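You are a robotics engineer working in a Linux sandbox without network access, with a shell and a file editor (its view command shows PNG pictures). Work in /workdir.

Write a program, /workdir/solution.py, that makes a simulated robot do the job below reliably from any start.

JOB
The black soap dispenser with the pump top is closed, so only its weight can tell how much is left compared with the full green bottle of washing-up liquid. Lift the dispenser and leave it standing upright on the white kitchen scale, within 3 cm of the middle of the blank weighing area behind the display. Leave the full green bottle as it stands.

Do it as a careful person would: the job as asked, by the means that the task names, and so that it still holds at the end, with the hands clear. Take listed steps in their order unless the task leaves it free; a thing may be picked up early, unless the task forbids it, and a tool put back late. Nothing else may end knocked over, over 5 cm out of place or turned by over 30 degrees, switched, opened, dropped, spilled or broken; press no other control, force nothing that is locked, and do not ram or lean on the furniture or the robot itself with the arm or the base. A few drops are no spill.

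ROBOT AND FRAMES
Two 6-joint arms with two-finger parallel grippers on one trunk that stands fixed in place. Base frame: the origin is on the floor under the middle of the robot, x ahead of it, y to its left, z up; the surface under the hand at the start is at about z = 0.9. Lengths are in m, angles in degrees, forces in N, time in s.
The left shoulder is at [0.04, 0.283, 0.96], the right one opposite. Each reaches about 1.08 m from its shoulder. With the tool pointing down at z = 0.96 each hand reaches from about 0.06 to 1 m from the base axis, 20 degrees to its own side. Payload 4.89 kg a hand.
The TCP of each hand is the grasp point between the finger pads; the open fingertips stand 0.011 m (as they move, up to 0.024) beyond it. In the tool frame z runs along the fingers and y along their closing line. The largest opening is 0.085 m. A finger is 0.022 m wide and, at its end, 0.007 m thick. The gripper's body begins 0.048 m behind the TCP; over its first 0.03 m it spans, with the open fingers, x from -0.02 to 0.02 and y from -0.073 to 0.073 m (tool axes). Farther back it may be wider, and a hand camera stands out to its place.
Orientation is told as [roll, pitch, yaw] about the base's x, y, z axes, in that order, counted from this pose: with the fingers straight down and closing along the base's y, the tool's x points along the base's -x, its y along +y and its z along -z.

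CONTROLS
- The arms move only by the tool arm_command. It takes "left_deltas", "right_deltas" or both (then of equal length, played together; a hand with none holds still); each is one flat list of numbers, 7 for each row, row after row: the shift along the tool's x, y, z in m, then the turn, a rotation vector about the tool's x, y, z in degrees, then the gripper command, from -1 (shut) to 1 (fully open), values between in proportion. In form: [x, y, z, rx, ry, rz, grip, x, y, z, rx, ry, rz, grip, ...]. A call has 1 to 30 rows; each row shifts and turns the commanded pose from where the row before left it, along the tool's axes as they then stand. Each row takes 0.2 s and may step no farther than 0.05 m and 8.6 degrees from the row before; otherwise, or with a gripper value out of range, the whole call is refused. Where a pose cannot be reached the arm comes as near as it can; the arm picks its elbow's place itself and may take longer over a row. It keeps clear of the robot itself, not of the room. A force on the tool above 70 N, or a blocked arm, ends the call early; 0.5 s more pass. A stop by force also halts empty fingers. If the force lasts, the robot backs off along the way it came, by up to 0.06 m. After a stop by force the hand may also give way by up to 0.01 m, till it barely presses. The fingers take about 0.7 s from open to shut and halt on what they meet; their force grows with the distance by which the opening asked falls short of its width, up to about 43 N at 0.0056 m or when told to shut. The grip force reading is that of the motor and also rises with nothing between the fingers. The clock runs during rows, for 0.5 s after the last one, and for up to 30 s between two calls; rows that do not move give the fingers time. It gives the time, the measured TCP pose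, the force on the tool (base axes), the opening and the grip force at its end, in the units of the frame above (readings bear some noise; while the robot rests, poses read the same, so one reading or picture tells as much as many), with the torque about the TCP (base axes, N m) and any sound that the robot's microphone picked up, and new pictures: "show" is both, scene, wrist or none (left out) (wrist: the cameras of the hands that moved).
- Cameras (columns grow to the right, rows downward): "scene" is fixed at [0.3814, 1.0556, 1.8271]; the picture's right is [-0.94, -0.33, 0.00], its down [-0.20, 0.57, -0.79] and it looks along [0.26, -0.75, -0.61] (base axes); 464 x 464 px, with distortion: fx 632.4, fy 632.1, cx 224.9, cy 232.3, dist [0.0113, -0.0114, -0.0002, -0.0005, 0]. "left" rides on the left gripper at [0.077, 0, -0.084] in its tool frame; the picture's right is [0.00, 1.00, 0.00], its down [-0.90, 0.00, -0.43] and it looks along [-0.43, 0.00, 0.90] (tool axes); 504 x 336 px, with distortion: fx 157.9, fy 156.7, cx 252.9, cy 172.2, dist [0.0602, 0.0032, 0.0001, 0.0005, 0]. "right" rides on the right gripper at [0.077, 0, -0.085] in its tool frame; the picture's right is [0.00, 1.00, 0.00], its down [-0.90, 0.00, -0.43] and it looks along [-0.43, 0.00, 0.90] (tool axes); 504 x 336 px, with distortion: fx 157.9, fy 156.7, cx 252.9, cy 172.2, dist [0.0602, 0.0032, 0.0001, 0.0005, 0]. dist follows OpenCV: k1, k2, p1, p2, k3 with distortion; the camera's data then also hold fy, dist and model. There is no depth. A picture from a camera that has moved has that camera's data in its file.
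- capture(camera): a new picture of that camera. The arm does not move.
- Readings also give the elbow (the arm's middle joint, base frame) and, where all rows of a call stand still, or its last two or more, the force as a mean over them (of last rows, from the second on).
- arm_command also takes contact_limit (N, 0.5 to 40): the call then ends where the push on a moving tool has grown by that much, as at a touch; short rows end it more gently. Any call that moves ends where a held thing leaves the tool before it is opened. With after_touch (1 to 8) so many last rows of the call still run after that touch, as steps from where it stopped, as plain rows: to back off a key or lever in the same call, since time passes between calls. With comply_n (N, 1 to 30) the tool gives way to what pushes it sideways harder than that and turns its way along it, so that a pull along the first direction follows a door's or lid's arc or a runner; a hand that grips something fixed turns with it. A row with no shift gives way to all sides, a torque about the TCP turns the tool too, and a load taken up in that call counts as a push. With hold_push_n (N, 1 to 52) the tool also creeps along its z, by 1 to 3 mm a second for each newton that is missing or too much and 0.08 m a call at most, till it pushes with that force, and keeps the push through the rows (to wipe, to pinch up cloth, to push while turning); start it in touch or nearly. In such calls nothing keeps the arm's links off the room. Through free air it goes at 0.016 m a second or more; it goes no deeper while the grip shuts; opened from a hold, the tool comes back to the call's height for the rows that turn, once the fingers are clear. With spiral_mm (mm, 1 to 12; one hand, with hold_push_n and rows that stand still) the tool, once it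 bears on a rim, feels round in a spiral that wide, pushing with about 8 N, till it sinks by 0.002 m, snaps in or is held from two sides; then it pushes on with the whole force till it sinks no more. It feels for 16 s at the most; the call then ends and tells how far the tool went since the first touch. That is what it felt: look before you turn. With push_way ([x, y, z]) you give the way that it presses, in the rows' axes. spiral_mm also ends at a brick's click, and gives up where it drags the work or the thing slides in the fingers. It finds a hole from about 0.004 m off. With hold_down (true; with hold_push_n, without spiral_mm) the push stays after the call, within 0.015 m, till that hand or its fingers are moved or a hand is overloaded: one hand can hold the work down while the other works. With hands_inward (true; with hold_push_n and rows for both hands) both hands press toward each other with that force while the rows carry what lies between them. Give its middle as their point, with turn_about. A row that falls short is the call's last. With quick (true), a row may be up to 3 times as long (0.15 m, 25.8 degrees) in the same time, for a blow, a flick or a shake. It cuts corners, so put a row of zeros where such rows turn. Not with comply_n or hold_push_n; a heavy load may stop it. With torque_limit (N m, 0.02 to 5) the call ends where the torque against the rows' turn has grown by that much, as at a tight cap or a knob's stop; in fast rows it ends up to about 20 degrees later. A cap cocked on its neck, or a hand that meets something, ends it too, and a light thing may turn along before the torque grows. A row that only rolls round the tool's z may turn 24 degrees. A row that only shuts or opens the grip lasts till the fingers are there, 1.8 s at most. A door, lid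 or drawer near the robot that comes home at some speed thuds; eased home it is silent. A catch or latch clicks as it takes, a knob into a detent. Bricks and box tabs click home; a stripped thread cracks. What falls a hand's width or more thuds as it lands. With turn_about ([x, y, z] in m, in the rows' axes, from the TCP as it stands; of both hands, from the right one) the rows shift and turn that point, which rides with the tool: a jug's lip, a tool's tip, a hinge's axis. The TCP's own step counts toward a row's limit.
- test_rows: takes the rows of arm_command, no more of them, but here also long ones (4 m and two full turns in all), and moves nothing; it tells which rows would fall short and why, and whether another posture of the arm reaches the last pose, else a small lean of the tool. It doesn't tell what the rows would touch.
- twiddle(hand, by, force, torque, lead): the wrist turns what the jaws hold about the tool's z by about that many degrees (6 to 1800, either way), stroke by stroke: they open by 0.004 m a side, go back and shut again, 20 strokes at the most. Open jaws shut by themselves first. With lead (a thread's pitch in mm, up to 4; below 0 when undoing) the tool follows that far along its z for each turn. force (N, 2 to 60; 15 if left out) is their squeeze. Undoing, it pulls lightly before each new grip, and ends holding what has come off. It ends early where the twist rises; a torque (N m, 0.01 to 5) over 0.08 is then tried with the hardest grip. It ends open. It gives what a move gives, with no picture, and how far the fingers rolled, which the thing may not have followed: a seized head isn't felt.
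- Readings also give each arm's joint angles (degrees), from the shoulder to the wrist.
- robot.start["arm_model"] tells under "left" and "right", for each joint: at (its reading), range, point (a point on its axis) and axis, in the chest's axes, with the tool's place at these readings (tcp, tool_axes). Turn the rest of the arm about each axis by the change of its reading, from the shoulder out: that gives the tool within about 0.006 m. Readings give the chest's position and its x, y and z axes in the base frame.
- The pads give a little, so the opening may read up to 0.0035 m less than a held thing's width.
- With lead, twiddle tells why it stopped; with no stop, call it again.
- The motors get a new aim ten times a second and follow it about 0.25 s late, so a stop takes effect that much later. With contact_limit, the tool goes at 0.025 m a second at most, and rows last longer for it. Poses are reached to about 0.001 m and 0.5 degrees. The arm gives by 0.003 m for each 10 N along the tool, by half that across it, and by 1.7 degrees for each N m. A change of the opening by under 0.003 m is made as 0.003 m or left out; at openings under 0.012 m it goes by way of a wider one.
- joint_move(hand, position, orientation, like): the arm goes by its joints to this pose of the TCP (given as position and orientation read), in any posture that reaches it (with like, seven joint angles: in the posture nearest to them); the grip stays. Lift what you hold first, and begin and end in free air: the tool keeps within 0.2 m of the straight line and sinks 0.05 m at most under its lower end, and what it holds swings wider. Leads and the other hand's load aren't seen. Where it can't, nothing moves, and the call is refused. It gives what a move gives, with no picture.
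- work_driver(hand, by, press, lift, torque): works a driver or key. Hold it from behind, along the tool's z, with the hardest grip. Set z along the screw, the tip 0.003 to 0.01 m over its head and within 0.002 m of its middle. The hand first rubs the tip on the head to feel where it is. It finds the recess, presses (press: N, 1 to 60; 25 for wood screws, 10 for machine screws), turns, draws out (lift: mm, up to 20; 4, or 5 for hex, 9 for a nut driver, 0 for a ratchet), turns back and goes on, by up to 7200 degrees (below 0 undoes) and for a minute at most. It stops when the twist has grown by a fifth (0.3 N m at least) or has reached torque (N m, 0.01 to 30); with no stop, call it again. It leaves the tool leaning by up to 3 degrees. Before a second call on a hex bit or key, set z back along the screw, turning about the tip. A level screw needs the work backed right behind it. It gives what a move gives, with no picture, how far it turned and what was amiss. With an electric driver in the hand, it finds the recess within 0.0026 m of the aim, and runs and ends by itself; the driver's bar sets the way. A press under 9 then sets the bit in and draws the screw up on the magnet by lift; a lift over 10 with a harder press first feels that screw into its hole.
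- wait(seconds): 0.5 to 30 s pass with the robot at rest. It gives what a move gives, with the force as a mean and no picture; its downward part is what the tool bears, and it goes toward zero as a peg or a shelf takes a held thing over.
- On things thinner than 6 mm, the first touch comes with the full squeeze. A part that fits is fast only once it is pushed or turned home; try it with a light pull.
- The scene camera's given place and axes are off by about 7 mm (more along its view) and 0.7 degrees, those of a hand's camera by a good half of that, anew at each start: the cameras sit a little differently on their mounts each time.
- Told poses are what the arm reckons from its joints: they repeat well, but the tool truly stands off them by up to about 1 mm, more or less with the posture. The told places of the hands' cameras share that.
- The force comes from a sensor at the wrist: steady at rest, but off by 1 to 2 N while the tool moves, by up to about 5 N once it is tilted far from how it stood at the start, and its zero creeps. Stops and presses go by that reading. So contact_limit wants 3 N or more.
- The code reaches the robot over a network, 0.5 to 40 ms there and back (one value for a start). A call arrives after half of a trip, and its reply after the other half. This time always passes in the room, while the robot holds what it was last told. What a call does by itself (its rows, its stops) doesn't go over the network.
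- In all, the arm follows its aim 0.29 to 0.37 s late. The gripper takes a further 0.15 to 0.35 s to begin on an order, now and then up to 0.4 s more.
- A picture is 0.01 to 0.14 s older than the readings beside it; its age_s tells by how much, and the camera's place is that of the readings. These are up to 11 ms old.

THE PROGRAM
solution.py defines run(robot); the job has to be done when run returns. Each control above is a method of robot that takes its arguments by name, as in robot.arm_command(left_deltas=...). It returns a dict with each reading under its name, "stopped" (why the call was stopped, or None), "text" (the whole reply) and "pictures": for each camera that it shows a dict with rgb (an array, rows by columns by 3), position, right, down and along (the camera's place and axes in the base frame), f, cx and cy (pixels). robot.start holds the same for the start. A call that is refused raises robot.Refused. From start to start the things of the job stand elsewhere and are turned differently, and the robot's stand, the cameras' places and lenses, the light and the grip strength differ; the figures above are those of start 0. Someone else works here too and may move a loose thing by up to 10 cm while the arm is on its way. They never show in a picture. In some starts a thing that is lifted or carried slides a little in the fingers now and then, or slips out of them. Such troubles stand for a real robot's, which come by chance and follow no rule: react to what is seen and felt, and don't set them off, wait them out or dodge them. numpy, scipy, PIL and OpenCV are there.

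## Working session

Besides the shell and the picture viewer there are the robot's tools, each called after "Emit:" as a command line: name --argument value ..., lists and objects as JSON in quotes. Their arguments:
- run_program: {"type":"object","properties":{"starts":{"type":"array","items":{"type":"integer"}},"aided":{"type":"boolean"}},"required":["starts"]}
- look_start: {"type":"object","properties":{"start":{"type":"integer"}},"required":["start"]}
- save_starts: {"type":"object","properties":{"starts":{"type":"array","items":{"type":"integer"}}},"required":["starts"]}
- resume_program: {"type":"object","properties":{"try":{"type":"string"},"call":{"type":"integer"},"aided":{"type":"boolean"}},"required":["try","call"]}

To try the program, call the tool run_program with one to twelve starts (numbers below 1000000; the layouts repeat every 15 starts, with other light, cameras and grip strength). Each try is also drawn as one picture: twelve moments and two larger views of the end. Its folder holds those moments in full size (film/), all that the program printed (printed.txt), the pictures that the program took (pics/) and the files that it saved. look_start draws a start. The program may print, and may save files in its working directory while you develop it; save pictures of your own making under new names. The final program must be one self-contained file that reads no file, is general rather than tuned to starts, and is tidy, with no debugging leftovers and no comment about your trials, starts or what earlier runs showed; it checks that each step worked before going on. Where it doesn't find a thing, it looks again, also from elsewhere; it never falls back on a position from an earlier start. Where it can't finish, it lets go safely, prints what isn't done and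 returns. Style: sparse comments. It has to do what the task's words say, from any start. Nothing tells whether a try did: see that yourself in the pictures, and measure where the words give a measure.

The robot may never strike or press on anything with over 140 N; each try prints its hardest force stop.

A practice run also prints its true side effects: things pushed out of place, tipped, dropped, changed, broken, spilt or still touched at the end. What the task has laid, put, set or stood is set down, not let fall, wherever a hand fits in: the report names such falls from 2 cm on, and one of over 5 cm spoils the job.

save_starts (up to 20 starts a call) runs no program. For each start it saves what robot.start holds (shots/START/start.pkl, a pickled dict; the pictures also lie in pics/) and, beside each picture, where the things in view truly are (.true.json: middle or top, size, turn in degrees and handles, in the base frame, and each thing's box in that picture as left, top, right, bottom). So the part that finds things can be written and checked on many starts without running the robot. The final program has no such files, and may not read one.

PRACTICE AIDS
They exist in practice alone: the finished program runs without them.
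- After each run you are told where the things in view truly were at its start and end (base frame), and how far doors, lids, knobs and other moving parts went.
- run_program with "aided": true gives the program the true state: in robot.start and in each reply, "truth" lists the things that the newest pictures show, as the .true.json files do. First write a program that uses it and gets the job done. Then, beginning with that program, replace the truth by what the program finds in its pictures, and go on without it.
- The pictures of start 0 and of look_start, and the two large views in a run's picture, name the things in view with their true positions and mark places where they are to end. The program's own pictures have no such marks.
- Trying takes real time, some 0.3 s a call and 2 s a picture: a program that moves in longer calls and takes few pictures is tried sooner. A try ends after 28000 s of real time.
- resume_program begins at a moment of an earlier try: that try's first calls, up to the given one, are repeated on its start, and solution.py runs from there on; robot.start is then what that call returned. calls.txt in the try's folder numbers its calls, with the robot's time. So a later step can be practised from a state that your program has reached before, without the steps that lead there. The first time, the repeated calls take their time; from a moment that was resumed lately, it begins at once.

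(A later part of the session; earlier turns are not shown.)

View /workdir/dev/v.png

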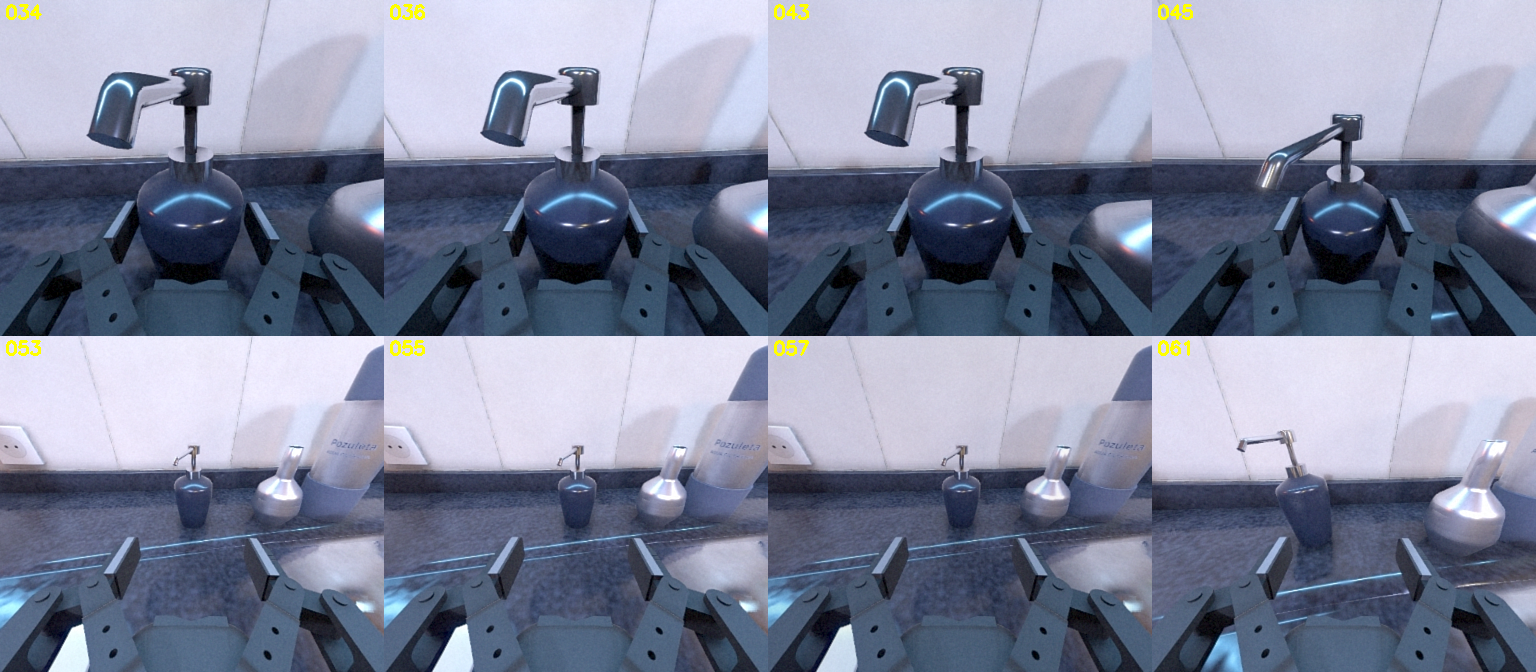

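```bash
cd /workdir && cmp solution.py dev/main.py && cmp solution.py dev/main_v3.py && wc -l solution.py && python -m pyflakes solution.py; cat solution.py | sed -n 1,500p
```

```text
980 solution.py
"""Stands the black soap dispenser on the weighing area of the kitchen scale.

The right hand takes the dispenser from the side, below its shoulder, with its camera on top.
The left hand only holds its camera over the scale. A dispenser that has fallen over is first
taken from above and stood up on the worktop. Angles are in degrees.
"""
import itertools

import cv2
import numpy as np
from scipy.spatial.transform import Rotation

UP = np.array([0.0, 0.0, 1.0])
FINGERS_DOWN = np.diag([-1.0, 1.0, -1.0])
RIGHT_BASE = np.array([0.06, -0.42])
LEVEL_POSTURE = [35, 0, 0, 105, -10, -120, 15]
STEEP_POSTURE = [20, 0, 0, 85, 85, 90, 20]
FULL_OPENING = 0.085
CAMERAS = ("right", "left", "scene")

COUNTER = 0.9
SCALE_TOP = COUNTER + 0.018
SCALE_HALF = np.array([0.11, 0.085])
PAN_OFFSET = 0.018
SPLASHBACK_TOP = COUNTER + 0.053
SPLASHBACK_DEPTH = 0.03

GRIP_HEIGHT = 0.068
COLLAR_HEIGHT = 0.121
LYING_HEIGHT = 0.037
LYING_TILT = 82.0
SLANT = 30
CLEARANCE = 0.018
TOLERANCE = 0.018
ATTEMPTS = 10

# Scores of the dispenser's fit: to find it, to keep track of it, and to find it on its side.
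SURE = 0.56
STILL_THERE = 0.42
LYING_SURE = 0.85

FLIGHT_HEIGHT = 1.12
STATION = np.array([0.48, -0.12, FLIGHT_HEIGHT])
OPEN_PLACE = (0.7, -0.12)
SINK_SIDE = -0.28
LEFT_POSTS = [((0.45, 0.34, 1.28), -25), ((0.42, 0.24, 1.34), -40), ((0.45, 0.44, 1.34), 0)]
SEARCH_POSTS = [((0.48, -0.12), 0), ((0.64, -0.04), -10), ((0.62, -0.18), 15), ((0.46, 0.0), -25)]
SCAN_POSTS = [(0.8, -0.14), (0.8, 0.06), (0.6, 0.06), (0.6, -0.14)]


class Trouble(Exception):
    """A step did not work; the job may be taken up again from a new look."""


class Lost(Exception):
    """The job cannot be finished."""


def unit(v):
    return v / np.maximum(np.linalg.norm(v, axis=-1, keepdims=True), 1e-9)


def grid(*axes):
    return np.stack(np.meshgrid(*axes, indexing="ij"), -1).reshape(-1, len(axes))


def span(half, step):
    return np.arange(-round(half / step), round(half / step) + 1) * step


def flat(heading):
    angle = np.radians(heading)
    return np.stack([np.cos(angle), np.sin(angle), np.zeros_like(angle)], -1)


def bearing(v):
    return np.degrees(np.arctan2(v[1], v[0]))


def apart(a, b):
    return np.linalg.norm(np.asarray(a)[..., :2] - np.asarray(b)[..., :2], axis=-1)


def turned(axis, angle):
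    return cv2.Rodrigues(np.radians(angle) * np.asarray(axis, float))[0]


def side_grip(way, pitch, axis=UP):
    """Tool axes for coming along `way` at a thing's `axis`, pitched toward its foot."""
    across = np.cross(way, axis)
    return turned(-across, pitch) @ np.c_[axis, across, way]


def leaning(angle):
    """Tool axes with the fingers down, leaning away from the robot by that angle."""
    return turned((0, 1, 0), -angle) @ FINGERS_DOWN


def hand_balls(pose, opening=FULL_OPENING, load=()):
    """Rows of x, y, z and radius that cover the hand, and its load as given in the tool's axes."""
    shut = (FULL_OPENING - opening) / 2
    finger = [(0.046 - shut, 0.005 + 0.6 * shut, 0.007), (0.05 - shut, -0.02, 0.012),
              (0.052 - shut / 2, -0.05, 0.02)]
    balls = np.array([(0, side * y, z, r) for side in (-1, 1) for y, z, r in finger]
                     + [(0, 0, z, 0.04) for z in (-0.1, -0.15, -0.2, -0.25)]
                     + [(-0.04, 0, -0.1, 0.022), (0.08, 0, -0.1, 0.022), *load])
    return np.c_[pose[0] + balls[:, :3] @ pose[1].T, balls[:, 3]]


def in_batches(score, rows):
    return np.concatenate([score(rows[i:i + 3000]) for i in range(0, len(rows), 3000)])


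def best_of(score, rows):
    values = in_batches(score, rows)
    return rows[np.argmax(values)], float(values.max())


def climb(score, start, steps, rounds=4):
    """Pattern search; `score` takes rows of parameters, and a step of 0 fixes one."""
    pattern = grid(*[(0, -step, step) if step else (0,) for step in steps])
    best = np.array(start, float)
    for level in range(rounds):
        for _ in range(5):
            last = best
            best, value = best_of(score, last + pattern / 2 ** level)
            if np.array_equal(best, last):
                break
    return best, value


class View:
    """A picture with its camera, its edge fields and the part that the own hand leaves free."""

    def __init__(self, picture, tool=None, opening=None, mount=np.zeros(3)):
        self.eye = np.array(picture["position"], float)
        self.axes = np.array([picture[key] for key in ("right", "down", "along")], float)
        self.focal = np.array([picture["f"], picture.get("fy", picture["f"])])
        self.centre = np.array([picture["cx"], picture["cy"]])
        self.dist = np.array(picture.get("dist", np.zeros(5)), float)
        self.free = np.ones(picture["rgb"].shape[:2], np.float32)
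        self.tool = tool
        if tool is not None:
            self.eye = self.eye + tool[1] @ mount
            self._mask_hand(opening)

        log = cv2.GaussianBlur(np.log(picture["rgb"].astype(np.float32) + 12), (0, 0), 0.8)
        self.grey = log.mean(2) - np.percentile(log.mean(2), 97)
        self.green = (log[..., 1] - log[..., ::2].max(2) > 0.2).astype(np.float32)
        gx, gy = (cv2.Sobel(log, -1, *order, scale=1 / 8) for order in ((1, 0), (0, 1)))
        power = (gx * gx + gy * gy).mean(2)
        tensor = np.dstack([(gx * gx - gy * gy).mean(2), (2 * gx * gy).mean(2)])
        dark = (self.grey < -0.7) & (self.free > 0)
        grain = float(np.median(power[dark] if dark.any() else power)) + 1e-7
        level = power + 2 * grain
        self.rough = power / level
        self.edges = tensor / level[..., None]
        self.crests = self.edges * (level[..., None] / (30 * grain)) ** 0.25

    def _mask_hand(self, opening):
        half, tip = opening / 2, 0.011 + 0.013 * np.sqrt(max(0, 1 - opening / FULL_OPENING))
        pad = grid((-0.011, 0.011), (half, half + 0.012), (tip - 0.04, tip))
        link = np.r_[grid((-0.014, 0.014), (half + 0.002, half + 0.026), (tip - 0.036,)),
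                     grid((-0.02, 0.02), (0.012, 0.073), (-0.065,))]
        palm = np.r_[grid((-0.02, 0.02), (0, 0.073), (-0.075,)),
                     grid((-0.015, 0.015), (0, 0.02), (-0.05,))]
        for part, side in itertools.product((pad, link, palm), (-1, 1)):
            self.mask(self.tool[0] + (part * [1, side, 1]) @ self.tool[1].T)
        self.free = cv2.erode(self.free, np.ones((5, 5)))

    def mask(self, points):
        cv2.fillConvexPoly(self.free, cv2.convexHull(self.project(points).round().astype(np.int32)), 0)

    def _bend(self, xy):
        r2 = np.minimum((xy * xy).sum(-1, keepdims=True), 5)
        return 1 + r2 * (self.dist[0] + r2 * self.dist[1])

    def project(self, points):
        local = (points - self.eye) @ self.axes.T
        xy = local[..., :2] / np.maximum(local[..., 2:], 1e-3)
        return xy * self._bend(xy) * self.focal + self.centre

    def places(self, z, stride):
        """Points at height z within reach, evenly spread over the picture."""
        rows, columns = self.free.shape
        pixels = grid(np.arange(0, columns, stride), np.arange(0, rows, stride))
        xy = bent = (pixels - self.centre) / self.focal
        for _ in range(8):
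            xy = bent / self._bend(xy)
        rays = xy @ self.axes[:2] + self.axes[2]
        points = self.eye + rays * (z - self.eye[2]) / np.minimum(rays[:, 2:], -1e-3)
        return points[np.all((points[:, :2] > (0.4, -0.38)) & (points[:, :2] < (1.15, 0.5)), axis=1)]

    @staticmethod
    def read(field, pixels):
        return cv2.remap(field, pixels.astype(np.float32), None, cv2.INTER_LINEAR)

    def at(self, field, points):
        return self.read(field, self.project(points))


class Shape:
    """A turned thing, given as convex stacks of (radius, height) rings."""

    def __init__(self, *stacks, spacing=0.009):
        sides, rims = [], []
        for stack in stacks:
            rings = np.array([(0, stack[0][1]), *stack, (0, stack[-1][1])], float)
            normals = unit(np.diff(rings, axis=0)[:, ::-1] * [1, -1])
            for low, high, normal in zip(rings[1:-2], rings[2:-1], normals[1:]):
                length = np.linalg.norm(high - low)
                count = max(1, round(length / spacing))
                sides += [[*(low + (i + 0.5) / count * (high - low)), *normal, side, length / count]
                          for i in range(count) for side in (-1, 1)]
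            for ring, below, above in zip(rings[1:-1], normals, normals[1:]):
                arc = np.pi / (6 if ring[0] > 0.02 else 3)
                rims += [[*ring, *below, *above, angle, 0.6 * arc * ring[0]]
                         for angle in np.arange(0, 2 * np.pi - arc / 2, arc)]
        self.sides, self.rims = np.array(sides).T, np.array(rims).T

    def outline(self, eye, foot, axis):
        """Points, directions and weights of the outline as seen from `eye`."""
        height = ((eye - foot) * axis).sum(-1, keepdims=True)
        toward = eye - foot - height * axis
        reach = np.linalg.norm(toward, axis=-1, keepdims=True) + 1e-9
        frame = np.stack(np.broadcast_arrays(toward / reach, np.cross(axis, toward / reach), axis), 1)

        r, h, normal_r, normal_h, side, length = self.sides
        cos = np.clip((r - normal_h / normal_r * (height - h)) / reach, -1, 1)
        sin = side * np.sqrt(1 - cos * cos)
        lines = np.stack(np.broadcast_arrays(r * cos, r * sin, h, -normal_h * cos, -normal_h * sin,
                                             normal_r, length * (sin != 0)), -1)

        r, h, below_r, below_h, above_r, above_h, angle, length = self.rims
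        cos, sin = np.cos(angle), np.sin(angle)
        out, up = reach * cos - r, height - h
        shows = (below_r * out + below_h * up) * (above_r * out + above_h * up) < 0
        arcs = np.stack(np.broadcast_arrays(r * cos, r * sin, h, -sin, cos, 0, length * shows), -1)

        both = np.concatenate([lines, arcs[:, shows.any(0)]], 1)
        return foot[:, None] + both[..., :3] @ frame, both[..., 3:6] @ frame, both[..., 6]

    def match(self, view, foot, axis=UP, sharp=False):
        """How well the picture's edges run along the outline, from about 0 to 1."""
        points, ways, weights = self.outline(view.eye, foot, axis)
        weights = weights * np.linalg.norm(np.cross(ways, unit(points - view.eye)), axis=-1)
        pixels = view.project(points)
        u, v = np.moveaxis(unit(view.project(points + 1e-4 * ways) - pixels), -1, 0)
        field = view.read(view.crests if sharp else view.edges, pixels)
        along = field[..., 0] * (v * v - u * u) - field[..., 1] * 2 * u * v
        seen = weights * view.read(view.free, pixels)
        return (along * seen).sum(1) / np.maximum(seen.sum(1), 0.8 * weights.sum(1))


DISPENSER = Shape([(0.0265, 0), (0.035, 0.061), (0.037, 0.086), (0.035, 0.096), (0.014, 0.109)],
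                  [(0.0132, 0.106), (0.0132, 0.121)],
                  [(0.0032, 0.121), (0.0032, 0.15)],
                  [(0.0087, 0.15), (0.0087, 0.1645)])
CRUET = Shape([(0.034, 0), (0.046, 0.035), (0.044, 0.055), (0.04, 0.075), (0.0145, 0.102)],
              [(0.014, 0.102), (0.0105, 0.156)], spacing=0.012)
BODY_MARKS = grid((-0.018, 0, 0.018), (0.01, 0.026, 0.042, 0.058))
PUMP_MARKS = np.r_[grid((-0.008, 0, 0.008), (0.116, 0.122)), [(0, 0.135)],
                   grid((-0.005, 0.005), (0.155, 0.162))]


def marks_on(view, foot, axis, marks):
    """Pixels of (across, along) marks on the plane through a thing's axis that faces the camera."""
    across = unit(np.cross(axis, view.eye - foot))[:, None]
    axis = np.broadcast_to(axis, foot.shape)[:, None]
    return view.project(foot[:, None] + marks[:, :1] * across + marks[:, 1:] * axis)


# A spot tells where the dispenser is: x, y, z of its grip point, heading and tilt of its axis.
def foot_and_axis(spots):
    tilt = np.radians(spots[..., 4:])
    axis = flat(spots[..., 3]) * np.sin(tilt) + UP * np.cos(tilt)
    return spots[..., :3] - GRIP_HEIGHT * axis, axis


def shade_score(view, spots):
    """Credit for a dark, smooth body under a bright, glittering pump."""
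    foot, axis = foot_and_axis(spots)
    body, pump = (marks_on(view, foot, axis, marks) for marks in (BODY_MARKS, PUMP_MARKS))
    dark, bright = (view.read(view.grey, part).mean(1) for part in (body, pump))
    smooth, rough = (view.read(view.rough, part).mean(1) for part in (body, pump))
    shown = view.read(view.free, pump).mean(1)
    return (shown * (0.2 * np.clip(bright - dark, -0.5, 0.7) + 0.22 * (rough - smooth))
            - 0.4 * np.maximum(0, dark + 1.25))


def dispenser_score(view, spots):
    return DISPENSER.match(view, *foot_and_axis(spots)) + shade_score(view, spots)


def sharpen(view, spot):
    """The exact spot near a rough one, and its score."""
    steps = (0.003, 0.003, 0, 0, 0)
    spot, _ = climb(lambda rows: dispenser_score(view, rows), spot, steps, 2)
    spot, _ = climb(lambda rows: DISPENSER.match(view, *foot_and_axis(rows), sharp=True),
                    spot, np.array(steps) / 3, 3)
    return spot, float(dispenser_score(view, spot[None])[0])


def joint_score(views, spots):
    """What the views that show these spots say for and against them, added up."""
    foot, axis = foot_and_axis(spots)
    marks = np.r_[BODY_MARKS, PUMP_MARKS]
    return sum((view.read(view.free, marks_on(view, foot, axis, marks)).mean(1) > 0.8)
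               * (dispenser_score(view, spots) - 0.25) for view in views)


def peaks(rows, values, count, gap=0.03):
    found, values = [], values.copy()
    while len(found) < count and np.isfinite(values).any():
        found.append(rows[np.argmax(values)])
        values[apart(rows, found[-1]) < gap] = -np.inf
    return found


# A hold tells how it sits in the hand: its grip point's shifts along its axis, sideways and
# forward, the hand's pitch against it, and its sideways lean.
def held_spots(tool, holds):
    pitch, lean = np.radians(holds[..., 3]), np.radians(holds[..., 4])
    axis = unit(np.stack([np.cos(pitch), np.tan(lean), -np.sin(pitch)], -1))
    forward = np.stack([np.sin(pitch), np.zeros_like(pitch), np.cos(pitch)], -1)
    point = holds[..., :1] * axis + holds[..., 1:2] * [0, 1, 0] + holds[..., 2:3] * forward
    x, y, z = np.moveaxis(axis @ tool[1].T, -1, 0)
    angles = np.stack([np.arctan2(y, x), np.arctan2(np.hypot(x, y), z)], -1)
    return np.concatenate([tool[0] + point @ tool[1].T, np.degrees(angles)], -1)


def find_hold(view, expected):
    def score(holds):
        return (dispenser_score(view, held_spots(view.tool, holds))
                - 0.002 * np.abs(holds[:, 3] - expected[3]))

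    holds = grid(np.arange(-0.05, 0.012, 0.002), (0,), (0, 0.004, 0.008),
                 span(12, 4.0) + expected[3], span(6, 1.5))
    starts = [expected, *holds[np.argsort(-in_batches(score, holds))[:3]]]
    return max((climb(score, start, (0.001, 0.001, 0.0015, 1.5, 1), 2) for start in starts),
               key=lambda found: found[1])


def mount_error(view):
    """The camera's shift on its mount, from the light top faces of the open finger pads."""
    corners = np.array([[0.0438, -0.0265], [0.0438, 0.011], [0.0495, 0.011], [0.0495, -0.0265]])
    points, inward = [], []
    for start, end in zip(corners, np.roll(corners, -1, 0)):
        way = unit(end - start)
        for share in np.linspace(0.2, 0.8, 8 if way[1] else 4):
            points.append([0.011, *(start + share * (end - start))])
            inward.append([0, way[1], -way[0]])
    points, inward = (np.r_[part, np.multiply(part, [1, -1, 1])] for part in (points, inward))

    def contrast(shifts, gap):
        inner, outer = (view.at(view.grey, view.tool[0] + (points + side * gap * inward - shifts[:, None])
                                @ view.tool[1].T) for side in (1, -1))
        return np.tanh((inner - outer) / 0.5).mean(1)

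    shifts = grid(span(0.012, 0.001), span(0.012, 0.001), span(0.021, 0.0015))
    rough, _ = best_of(lambda rows: contrast(rows, 0.0015), shifts)
    return climb(lambda rows: contrast(rows, 0.001), rough, [0.0005] * 3, 3)


# A scale pose is x, y of its middle and the heading from its display to its back.
def on_scale(poses, local):
    way = flat(poses[:, 2])[:, None]
    middle = np.c_[poses[:, :2], np.full(len(poses), SCALE_TOP)][:, None]
    return middle + local[:, :1] * way + local[:, 1:] * np.cross(UP, way)


def scale_score(view, poses, gap):
    shares = np.linspace(-0.8, 0.8, 7)
    rim = np.r_[grid((-1, 1), shares), grid(shares, (-1, 1))]
    inner, outer = (view.project(on_scale(poses, rim * SCALE_HALF + side * gap * np.trunc(rim)))
                    for side in (-1, 1))
    inside = view.read(view.grey, inner)
    step = np.tanh(np.maximum(0, inside - view.read(view.grey, outer)) / 0.7)
    return (step * np.clip(2 + 2 * inside, 0, 1) * view.read(view.free, outer)).mean(1)


def fit_scale(view):
    """The scale's white rectangle, either end first, and its score."""
    middles = grid(np.arange(0.4, 1.05, 0.012), span(0.6, 0.012), (SCALE_TOP,))
    light = view.at(view.grey * view.free + view.free, middles[:, None])[:, 0]
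    middles = middles[light >= min(0.2, light.max())]
    poses = np.vstack([np.c_[middles[:, :2], np.full(len(middles), heading)]
                       for heading in range(0, 180, 10)])
    pose, _ = best_of(lambda rows: scale_score(view, rows, 0.014), poses)
    return climb(lambda rows: scale_score(view, rows, 0.006), pose, (0.004, 0.004, 3))


def find_scale(view):
    """The scale's pose, its display at the mottled end; or None."""
    pose, value = fit_scale(view)
    display = grid(np.linspace(-0.098, -0.07, 8), np.linspace(-0.062, 0.03, 26))
    ends = (view.at(view.grey, on_scale(pose[None], end * display)) for end in (1, -1))
    front, back = (np.percentile(end, 85) - np.percentile(end, 25) for end in ends)
    if value < 0.75 or abs(front - back) < 0.04:
        return None
    return pose + [0, 0, 180 * (back > front)]


def scale_change(view, pose, margin):
    """What to add to the scale's pose, if another one fits this view better by the margin."""
    found, value = fit_scale(view)
    if value < max(0.7, scale_score(view, pose[None], 0.006)[0] + margin):
        return np.zeros(3)
    return np.r_[(found - pose)[:2], (found[2] - pose[2] + 90) % 180 - 90]


def find_wall(view):
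    """The splashback's face as (distance, heading), from where the light tiles begin; or None."""
    def score(lines):
        way = flat(lines[:, 1])[:, None]
        edge = (way * (lines[:, :1, None] + SPLASHBACK_DEPTH) + UP * SPLASHBACK_TOP
                + np.cross(UP, way) * span(0.35, 0.01)[:, None])
        above, below = (view.at(view.grey, edge + side * 0.008 * UP) for side in (1, -1))
        return (np.tanh(above - below) * view.at(view.free, edge)).mean(1)

    line, value = best_of(score, grid(np.arange(0.7, 1.3, 0.003), span(20, 1.0)))
    return line if value > 0.3 else None


def find_bottle(views):
    marks = grid((-0.012, 0.012), np.linspace(0.01, 0.18, 10))
    feet = grid(np.arange(0.4, 1.1, 0.008), span(0.7, 0.008), (COUNTER,))
    foot, value = best_of(lambda rows: sum(view.read(view.green, marks_on(view, rows, UP, marks)).mean(1)
                                           for view in views), feet)
    return foot if value > 0.5 else None


def find_cruet(view, spot, known):
    """The steel cruet, if it shows near the dispenser; else where it is known to be."""
    marks = grid((-0.015, 0, 0.015), (0.07, 0.085))

    def score(feet):
        shine = view.read(view.grey, marks_on(view, feet, UP, marks)).mean(1)
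        return CRUET.match(view, feet) + 0.4 * np.minimum(0, shine + 0.6)

    feet = view.places(COUNTER + 0.07, 2) - 0.07 * UP
    feet = feet[(apart(feet, spot) > 0.06) & (apart(feet, spot) < 0.33)]
    if not len(feet):
        return known
    foot, value = climb(score, best_of(score, feet)[0], (0.003, 0.003, 0), 2)
    return foot if value > 0.3 else known


class Counter:
    """What is known of the things on the worktop."""

    def __init__(self):
        self.scale = self.wall = self.bottle = self.cruet = None

    def pan(self):
        return on_scale(self.scale[None], np.array([[PAN_OFFSET, 0]]))[0, 0]

    def off_scale(self, points):
        """Distance from the scale's rim as seen from above, below 0 inside it."""
        way = flat(self.scale[2])
        local = (points[..., :2] - self.scale[:2]) @ np.c_[way, np.cross(UP, way)][:2]
        return (np.abs(local) - SCALE_HALF).max(-1)

    def off_wall(self, points):
        if self.wall is None:
            return np.ones(points.shape[:-1])
        return self.wall[0] - points[..., :3] @ flat(self.wall[1])

    def ground(self, points):
        return np.where(self.off_scale(points) < 0, SCALE_TOP, COUNTER)

    def flat_place(self, foot):
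        """The nearest place where the dispenser does not stand on the scale's rim."""
        places = foot + grid(span(0.06, 0.005), span(0.06, 0.005), (0,))
        places = places[np.abs(self.off_scale(places)) > 0.035]
        place = places[np.argmin(apart(places, foot))]
        return np.r_[place[:2], self.ground(place)]

    def crowding(self, stages):
        """How near the balls of a motion's stages come to other things: 0 with room, 1 in touch."""
        centres, radii = np.array(stages)[..., :3], np.array(stages)[..., 3]
        z, always = centres[..., 2], -np.ones_like(radii)
        sides = [(always, z - COUNTER + 0.005),
                 (self.off_scale(centres), z - SCALE_TOP),
                 (self.off_wall(centres), z - SPLASHBACK_TOP),
                 (self.off_wall(centres) + SPLASHBACK_DEPTH, always)]
        for foot, radius, height in ((self.bottle, 0.05, 0.225), (self.cruet, 0.046, 0.09),
                                     (self.cruet, 0.016, 0.156)):
            if foot is not None:
                sides.append((apart(centres, foot) - radius, z - COUNTER - height))
        sides = np.array(sides)
        gaps = np.linalg.norm(np.maximum(sides, 0), axis=1) + np.minimum(sides.max(1), 0) - radii
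        return (np.maximum(0, 1 - gaps.min((0, 2)) / 0.015) ** 2).mean()

    def clears_sink_corner(self, balls, pose):
        """Whether a hand from above, and the forearm beside it, miss the tall things by the sink."""
        way = pose[1][:, 2]
        wrist = pose[0] - 0.242 * way + 0.1 * way[2] * flat(0)
        gaps = np.maximum(balls[..., 1] - SINK_SIDE, self.off_wall(balls) - 0.19) - balls[..., 3]
        return gaps.min() > 0 and self.off_wall(wrist) > 0.235
python3.13: No module named pyflakes
```

```bash
cd /workdir && sed -n 500,1000p solution.py
```

```text
        return gaps.min() > 0 and self.off_wall(wrist) > 0.235

    def spots(self, view, near=None, within=None, lying=False):
        """The spots in this view that look most like the dispenser."""
        height = LYING_HEIGHT if lying else GRIP_HEIGHT
        rows = []
        for ground in (COUNTER, SCALE_TOP):
            points = view.places(ground + height, 3 if lying else 2)
            keep = (self.ground(points) == ground) & (self.off_wall(points) > 0.01)
            points = points[keep if near is None else keep & (apart(points, near) < within)]
            rows += [np.c_[points, np.tile([heading, lying * LYING_TILT], (len(points), 1))]
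                     for heading in (range(0, 360, 10) if lying else [0])]
        rows = np.vstack(rows)
        if not len(rows):
            return []
        likely = np.argsort(-in_batches(lambda part: shade_score(view, part), rows))
        rows = rows[likely[:30000 if lying else 8000]]
        return peaks(rows, in_batches(lambda part: dispenser_score(view, part), rows), 4)

    def standing_spots(self, views):
        """The spots that the views of several cameras speak for, the likeliest first."""
        around = grid(span(0.024, 0.003), span(0.024, 0.003), (0,), (0,), (0,))
        spots = np.array([spot for view in views for spot in self.spots(view)]).reshape(-1, 5)
        support = np.array([sum(max(0, dispenser_score(view, spot + around).max() - 0.3) for view in views)
                            for spot in spots])
        return peaks(spots, np.where(support > 0.35, support, -np.inf), 2, gap=0.06)

    def lying_spot(self, views, spots):
        """The best spot near these ones for the dispenser on its side, and its joint score."""
        def score(rows):
            return joint_score(views, rows) - (self.off_wall(rows) < 0.03)

        return max((climb(score, spot, (0.004, 0.004, 0, 5, 0), 3) for spot in spots),
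                   key=lambda found: found[1])


class Rig:
    """The robot's hands and cameras. A pose is a position and the tool's axes as columns."""

    def __init__(self, robot):
        self.robot = robot
        self.readings = dict(robot.start)
        self.grips = {"left": 1.0, "right": 1.0}
        self.mounts = {"left": np.zeros(3), "right": np.zeros(3)}

    def call(self, control, **arguments):
        """Runs a control and tells why it was stopped, or None."""
        try:
            self.readings.update(getattr(self.robot, control)(**arguments))
        except self.robot.Refused as refusal:
            raise Trouble(f"{control} was refused: {refusal}") from refusal
        return self.readings["stopped"]

    def pose(self, hand="right"):
        turn = Rotation.from_euler("xyz", self.readings[hand + "_orientation"], degrees=True)
        return np.array(self.readings[hand + "_position"]), turn.as_matrix() @ FINGERS_DOWN

    def way(self):
        return flat(bearing(self.pose()[1][:, 2]))

    def opening(self):
        return self.readings["right_opening"]

    def view(self, camera):
        self.call("capture", camera=camera)
        picture = self.readings["pictures"][camera]
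        if camera == "scene":
            return View(picture)
        return View(picture, self.pose(camera), self.readings[camera + "_opening"], self.mounts[camera])

    def rows(self, start, end, hand, step):
        shift = (end[0] - start[0]) @ start[1]
        turn = Rotation.from_matrix(start[1].T @ end[1]).as_rotvec(degrees=True)
        count = int(max(np.linalg.norm(shift), np.linalg.norm(turn) / 200) / step) + 1
        return np.array([[*shift @ turned(turn, i / count) / count, *turn / count, self.grips[hand]]
                         for i in range(count)])

    def reaches(self, poses):
        rows = [self.rows(start, end, "right", 1.0) for start, end in zip([self.pose(), *poses], poses)]
        self.call("test_rows", right_deltas=np.vstack(rows).ravel().tolist())
        return "every row is in reach" in self.readings["text"]

    def move(self, position, axes=None, hand="right", step=0.04, **options):
        """Moves in a straight line, `step` a row, and tells why it was stopped, or None."""
        start = self.pose(hand)
        rows = self.rows(start, (position, start[1] if axes is None else axes), hand, step)
        for first in range(0, len(rows), 30):
            deltas = {hand + "_deltas": rows[first:first + 30].ravel().tolist()}
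            stopped = self.call("arm_command", **deltas, **options)
            if stopped:
                return stopped
        return None

    def go(self, position, axes=None, hand="right", **options):
        stopped = self.move(position, axes, hand, **options)
        if stopped or np.linalg.norm(self.pose(hand)[0] - position) > 0.006:
            raise Trouble(f"the {hand} hand did not arrive: {stopped or 'out of reach'}")

    def swing(self, start, end, like):
        """Changes the right arm's posture between two poses in free air."""
        angles = Rotation.from_matrix(end[1] @ FINGERS_DOWN).as_euler("xyz", degrees=True)
        try:
            self.go(*start, step=0.03)
            stopped = self.call("joint_move", hand="right", position=end[0].tolist(),
                                orientation=angles.tolist(), like=like)
        except Trouble as trouble:
            stopped = trouble
        if stopped:
            raise Lost(f"the right arm did not change its posture: {stopped}")

    def grip(self, value):
        self.grips["right"] = value
        self.call("arm_command", right_deltas=[0.0] * 6 + [value])


class Job:
    def __init__(self, robot):
        self.rig = Rig(robot)
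        self.counter = Counter()
        self.scale_from_left = None
        self.spot = None
        self.hold = None

    def survey(self):
        rig, counter = self.rig, self.counter
        for position, yaw in LEFT_POSTS:
            rig.go(np.array(position), turned(UP, yaw) @ leaning(25), "left")
            self.scale_from_left = find_scale(rig.view("left"))
            if self.scale_from_left is not None:
                break
        else:
            raise Trouble("the scale was not found")

        self.turn_level()
        self.calibrate()
        views = [rig.view(camera) for camera in CAMERAS]
        counter.wall = find_wall(views[0])
        counter.bottle = find_bottle(views)

        x, y, _ = rough = self.scale_from_left
        rig.move(np.array([x - 0.1, min(y - 0.08, 0.05), FLIGHT_HEIGHT + 0.02]), side_grip(flat(30), 50))
        counter.scale = rough + scale_change(rig.view("right"), rough, 0)

    def turn_level(self):
        self.rig.swing((STATION + 0.05 * UP, FINGERS_DOWN), (STATION, side_grip(flat(0), 20)), LEVEL_POSTURE)

    def turn_steep(self):
        self.rise()
        self.rig.swing((STATION, side_grip(flat(0), 20)), (STATION + 0.05 * UP, FINGERS_DOWN), STEEP_POSTURE)

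    def calibrate(self):
        """Finds how the right camera sits, turning the finger pads to the light if need be."""
        best = 0.45
        shift = np.zeros(3)
        for heading, pitch in ((0, 20), (0, 5), (25, 10), (-20, 10)):
            self.rig.go(STATION, side_grip(flat(heading), pitch))
            found, value = mount_error(self.rig.view("right"))
            if value > best:
                shift, best = found, value
            if best > 0.65:
                break
        self.rig.mounts["right"] = shift

    def watch_scale(self):
        change = scale_change(self.rig.view("left"), self.scale_from_left, 0.15)
        self.scale_from_left = self.scale_from_left + change
        self.counter.scale = self.counter.scale + change

    def rise(self):
        position = self.rig.pose()[0]
        if position[2] < FLIGHT_HEIGHT - 0.01:
            self.rig.go(np.r_[position[:2], FLIGHT_HEIGHT], side_grip(self.rig.way(), 25))

    @staticmethod
    def viewing_pose(spot, way):
        back = np.clip(spot[0] - 0.46, 0.12, 0.2)
        return spot[:3] - back * way + 0.06 * UP, side_grip(way, 10)

    def plan(self, point, grips=((0, 4), (0.01, 6))):
        """The roomiest approach in reach to a standing dispenser: its way, rise and pitch."""
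        easiest = bearing(point[:2] - RIGHT_BASE) - 25
        options = []
        for offset, (rise, pitch) in itertools.product(range(-40, 21, 10), grips):
            way = flat(easiest + offset)
            poses = [self.viewing_pose(point, way)]
            poses += [(point[:3] + rise * UP - back * way, side_grip(way, pitch))
                      for back in (0.08, 0.05, 0.025, 0)]
            crowding = self.counter.crowding([hand_balls(pose) for pose in poses])
            options.append((crowding + 0.004 * abs(offset) + 10 * rise, poses, (way, rise, pitch)))
        return self.cheapest(options)

    def cheapest(self, options):
        """Of (cost, poses, choice) options, the cheapest choice whose poses are in reach."""
        for cost, poses, choice in sorted(options, key=lambda option: option[0]):
            if cost < 2 and self.rig.reaches(poses):
                return choice
        raise Trouble("there is no free way in reach")

    def look(self, near, within=0.22, needed=SURE):
        """The dispenser's spot as the right camera sees it near a place, or None."""
        view = self.rig.view("right")
        found = [sharpen(view, spot) for spot in self.counter.spots(view, near, within)]
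        spot, value = max(found, key=lambda pair: pair[1], default=(None, 0))
        return spot if value >= needed else None

    def look_at_rest(self, near):
        """As `look`, once two looks agree."""
        last = self.look(near)
        for _ in range(8):
            self.rig.call("wait", seconds=0.5)
            spot = self.look(near)
            if spot is None and last is None:
                break
            if spot is not None and last is not None and apart(spot, last) < 0.005:
                return spot
            last = spot
        return None

    def search(self):
        for place, heading in SEARCH_POSTS:
            self.rise()
            self.rig.go(np.r_[place, FLIGHT_HEIGHT], side_grip(flat(heading), 20))
            views = [self.rig.view(camera) for camera in CAMERAS]
            for rough in self.counter.standing_spots(views):
                self.rise()
                try:
                    position, axes = self.viewing_pose(rough, self.plan(rough)[0])
                except Trouble:
                    continue
                self.rig.go(np.r_[position[:2], FLIGHT_HEIGHT], side_grip(flat(bearing(axes[:, 2])), 25))
                self.rig.go(position, axes)
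                spot = self.look_at_rest(rough)
                if spot is not None:
                    return spot
        return None

    def grasp(self):
        rig, counter = self.rig, self.counter
        counter.cruet = find_cruet(rig.view("right"), self.spot, counter.cruet)
        way, rise, pitch = self.plan(self.spot)
        axes = side_grip(way, pitch)
        rig.go(*self.viewing_pose(self.spot, way))
        for back, above, options in ((0.1, 0.02, {}), (0.05, 0, {}), (0.002, 0, {"contact_limit": 5})):
            rig.go(self.spot[:3] + (rise + above) * UP - back * way, axes, step=0.02, **options)
            spot = self.look(self.spot, 0.03, STILL_THERE + 0.06)
            if spot is None or np.any(np.abs((spot - self.spot)[:3] @ axes) > [1, 0.006, 0.016]):
                raise Trouble("the dispenser is not where it was")
            self.spot = spot
        rig.grip(-1)
        self.hold = np.array([-rise, 0, 0.003, pitch, 0])
        self.check_hold()

    def check_hold(self):
        """Updates the hold, and objects if the dispenser has slid far or left the fingers."""
        view = self.rig.view("right")
        hold, value = find_hold(view, self.hold)
        if self.rig.opening() < 0.05:
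            self.hold = None
            raise Trouble("the dispenser is not in the hand")
        if value < STILL_THERE:
            raise Trouble("the dispenser does not show in the hand as it should")
        self.hold, self.spot = hold, held_spots(view.tool, hold)
        if hold[0] < -0.016 or not -8 < hold[3] < 16:
            raise Trouble("the dispenser has slid in the fingers")

    def foot(self):
        return foot_and_axis(held_spots(self.rig.pose(), self.hold))[0]

    def pose_holding(self, foot, way):
        """The pose in which the held dispenser is upright with its foot there."""
        axes = turned(way, -self.hold[4]) @ side_grip(way, max(4, self.hold[3]))
        return foot - foot_and_axis(held_spots((np.zeros(3), axes), self.hold))[0], axes

    def carry(self):
        """Takes the dispenser to over the pan, low and in short stretches, checking the hold."""
        rig, counter = self.rig, self.counter
        self.watch_scale()
        counter.bottle = find_bottle([rig.view("left"), rig.view("scene")])
        heading = bearing(self.plan(counter.pan() + GRIP_HEIGHT * UP, [(0, 4)])[0])
        for _ in range(30):
            foot, pan = self.foot(), counter.pan()
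            left = apart(foot, pan)
            share = 1 / np.ceil(left / 0.045 + 1e-6)
            goal = foot + share * (pan - foot)
            goal[2] = (SCALE_TOP if counter.off_scale(goal) < 0.06 else COUNTER) + CLEARANCE
            if foot[2] < goal[2] - 0.008:
                goal[:2], share = foot[:2], 0
            elif left < 0.006:
                self.watch_scale()
                if apart(counter.pan(), pan) < 0.006:
                    return
                continue
            now = bearing(rig.way())
            rig.go(*self.pose_holding(goal, flat(now + share * (heading - now))), step=0.015)
            self.check_hold()
        raise Trouble("the dispenser did not get to the scale")

    def set_down(self, place):
        rig = self.rig
        if apart(self.foot(), place) > 0.008:
            for over in (self.foot(), place):
                rig.move(*self.pose_holding(np.r_[over[:2], SCALE_TOP + 0.01], rig.way()), step=0.01)
        position, axes = self.pose_holding(place + 0.007 * UP, rig.way())
        rig.move(position, axes, step=0.01)
        if not rig.move(position - 0.015 * UP, step=0.0015, contact_limit=4):
            print("The dispenser was not felt to touch down.")
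        self.spot, self.hold = np.r_[place + GRIP_HEIGHT * UP, 0, 0], None

    def let_go(self):
        """Sets down what is held, opens the hand and draws it back to where it can look."""
        rig = self.rig
        if self.hold is not None:
            self.set_down(self.counter.flat_place(self.foot()))
        if rig.grips["right"] < 1:
            rig.grip(1)
        position, way = rig.pose()[0], rig.way()
        if self.spot is not None and position[2] < FLIGHT_HEIGHT - 0.01:
            ahead = (self.spot[:3] - position) @ way
            if ahead < 0.075:
                rig.move(position - (0.08 - ahead) * way + 0.003 * UP, step=0.02)
            rig.move(*self.viewing_pose(np.r_[(position + ahead * way)[:2], self.spot[2]], way))

    def view_from_above(self, x, y):
        """A view down on the worktop; the cruet, whose neck is like a pump, is masked."""
        out = np.array([min(x, 0.82), max(y, SINK_SIDE + 0.12)]) - RIGHT_BASE
        place = RIGHT_BASE + out * min(1, 0.85 / np.linalg.norm(out))
        self.rig.go(np.r_[place, FLIGHT_HEIGHT], leaning(15))
        view = self.rig.view("right")
        if self.counter.cruet is None:
            self.counter.cruet = find_cruet(view, OPEN_PLACE, None)
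        if self.counter.cruet is not None:
            view.mask(CRUET.outline(view.eye, self.counter.cruet[None], UP)[0][0])
        return view

    def scan(self):
        """Looks from above for the dispenser lying on its side."""
        counter = self.counter
        views = [self.view_from_above(*post) for post in SCAN_POSTS]
        spots = [spot for view in views for spot in counter.spots(view, lying=True)]
        rough, _ = counter.lying_spot(views, spots)
        views += [self.view_from_above(rough[0] - 0.04, rough[1] + side) for side in (0.04, -0.04)]
        spot, value = counter.lying_spot(views, [rough, *counter.spots(views[-1], rough, 0.08, True)])
        if value < LYING_SURE:
            raise Trouble("the dispenser was not found")
        return spot

    @staticmethod
    def lying_poses(spot, height, end, roll, pitch):
        """The poses on the way down to a grip at that height of the lying dispenser."""
        foot, axis = foot_and_axis(spot)
        down = unit(axis[2] * axis - UP)
        axes = side_grip(turned(axis, roll) @ down, end * pitch, end * axis)
        return [(foot + height * axis - back * axes[:, 2], axes) for back in (0.2, 0.09, 0.04, 0.02, 0.002)]

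    def plan_lying(self, spot):
        """A grip from above: its poses, its opening, and whether it is the slanted one."""
        kinds = ((GRIP_HEIGHT, FULL_OPENING, (SLANT, 5, -15, -30)), (COLLAR_HEIGHT, 0.048, (0, -12, 15, 30)))
        options = []
        for (height, opening, pitches), end, roll in itertools.product(kinds, (1, -1), range(-48, 49, 12)):
            for pitch in pitches:
                poses = self.lying_poses(spot, height, end, roll, pitch)
                stages = np.array([hand_balls(pose, opening) for pose in poses])
                slanted = (height, end, pitch) == (GRIP_HEIGHT, -1, SLANT)
                cost = self.counter.crowding(stages) + 0.003 * (abs(roll) + abs(pitch)) + 0.6 * (not slanted)
                if self.counter.clears_sink_corner(stages, poses[-1]):
                    options.append((cost, poses, (poses, opening, slanted)))
        return self.cheapest(options)

    def plan_shift(self, spot, opening, slanted):
        """Poses that take the gripped dispenser toward the open, and whether they stand it up."""
        position, axes = self.rig.pose()
        foot, axis = foot_and_axis(spot)
        body = [(*(foot + height * axis + 0.01 * UP - position) @ axes, radius)
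                for height, radius in ((0.02, 0.03), (0.075, 0.037), (0.15, 0.02))]
        crosswise = np.clip(np.copysign(90, axis[1]) - bearing(axis), -40, 40)
        options = []
        for heading, length, upright in itertools.product(range(75, 256, 15), (0.02, 0.06, 0.11, 0.17),
                                                          {False, slanted}):
            shift, turn = length * flat(heading), 0 if upright else crosswise
            poses = [(position + share * shift + 0.005 * UP, turned(UP, share * turn) @ axes)
                     for share in (0, 0.3, 0.65, 1)]
            place = np.r_[(position + shift)[:2], COUNTER + GRIP_HEIGHT + CLEARANCE]
            if upright:
                poses += [(place, turned(UP, yaw) @ FINGERS_DOWN)
                          for yaw in np.linspace(bearing(-axes[:, 0]), 0, 4)]
                poses.append((place, leaning(90 - SLANT)))
            crowding = self.counter.crowding([hand_balls(pose, opening, body) for pose in poses[1:]])
            if not upright or self.counter.off_scale(place) > 0.06:
                cost = crowding + 3 * apart(place, OPEN_PLACE) - 1 - 0.2 * upright
                options.append((cost, poses, (poses, upright)))
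        return self.cheapest(options)

    def shift_lying(self, spot):
        """Stands the lying dispenser up and tells so; where there is no room, draws it out."""
        rig = self.rig
        poses, opening, slanted = self.plan_lying(spot)
        rig.grip(2 * opening / FULL_OPENING - 1)
        try:
            for pose, step in zip(poses[::2], (0.03, 0.02, 0.01)):
                rig.go(*pose, step=step, contact_limit=7)
            rig.grip(-1)
            if rig.opening() < opening - 0.035:
                raise Trouble("the fingers missed the lying dispenser")
            poses, upright = self.plan_shift(spot, opening, slanted)
            for pose in poses:
                rig.go(*pose, step=0.02, contact_limit=12)
            return upright
        finally:
            self.leave_lying(opening)

    def leave_lying(self, opening):
        """Lowers what the hand took from above till it rests, lets go and backs out."""
        rig = self.rig
        if rig.grips["right"] == -1 and rig.opening() > opening - 0.035:
            rig.move(np.r_[rig.pose()[0][:2], COUNTER + LYING_HEIGHT - 0.003], step=0.002, contact_limit=4)
        rig.grip(2 * opening / FULL_OPENING - 1)
        position, axes = rig.pose()
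        if position[2] < FLIGHT_HEIGHT - 0.04:
            rig.move(position - 0.06 * axes[:, 2], step=0.01)
            rig.move(np.r_[(position - 0.1 * axes[:, 2])[:2], FLIGHT_HEIGHT + 0.02], step=0.03)
        rig.grip(1)

    def stand_up(self):
        """Looks for the dispenser on its side and stands it on the worktop."""
        self.turn_steep()
        try:
            for _ in range(5):
                spot = self.scan()
                try:
                    if self.shift_lying(spot):
                        return
                except Trouble as trouble:
                    print(f"Looking again: {trouble}.")
            raise Lost("it lies on its side and could not be stood up")
        finally:
            self.turn_level()

    def is_done(self):
        self.watch_scale()
        return apart(self.spot, self.counter.pan()) < TOLERANCE

    def attempt(self):
        """Looks where the dispenser is; tells whether it stands on the pan, else takes it there."""
        if self.spot is not None:
            self.spot = self.look_at_rest(self.spot)
        if self.spot is None:
            self.spot = self.search()
        if self.spot is None:
            self.stand_up()
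        elif self.is_done():
            return True
        else:
            self.grasp()
            self.carry()
            self.set_down(self.counter.pan())
        return False

    def work(self):
        self.survey()
        for _ in range(ATTEMPTS):
            try:
                if self.attempt():
                    return
            except Trouble as trouble:
                print(f"Looking again: {trouble}.")
            self.let_go()
        raise Lost("no attempt left it there")


def run(robot):
    job = Job(robot)
    try:
        job.work()
        print("The dispenser stands on the middle of the scale's weighing area.")
    except (Trouble, Lost) as trouble:
        print(f"Not done: the dispenser is not known to stand on the scale; {trouble}.")
    try:
        job.let_go()
        job.rise()
    except Trouble as trouble:
        print(f"The right hand could not be drawn back: {trouble}.")
```

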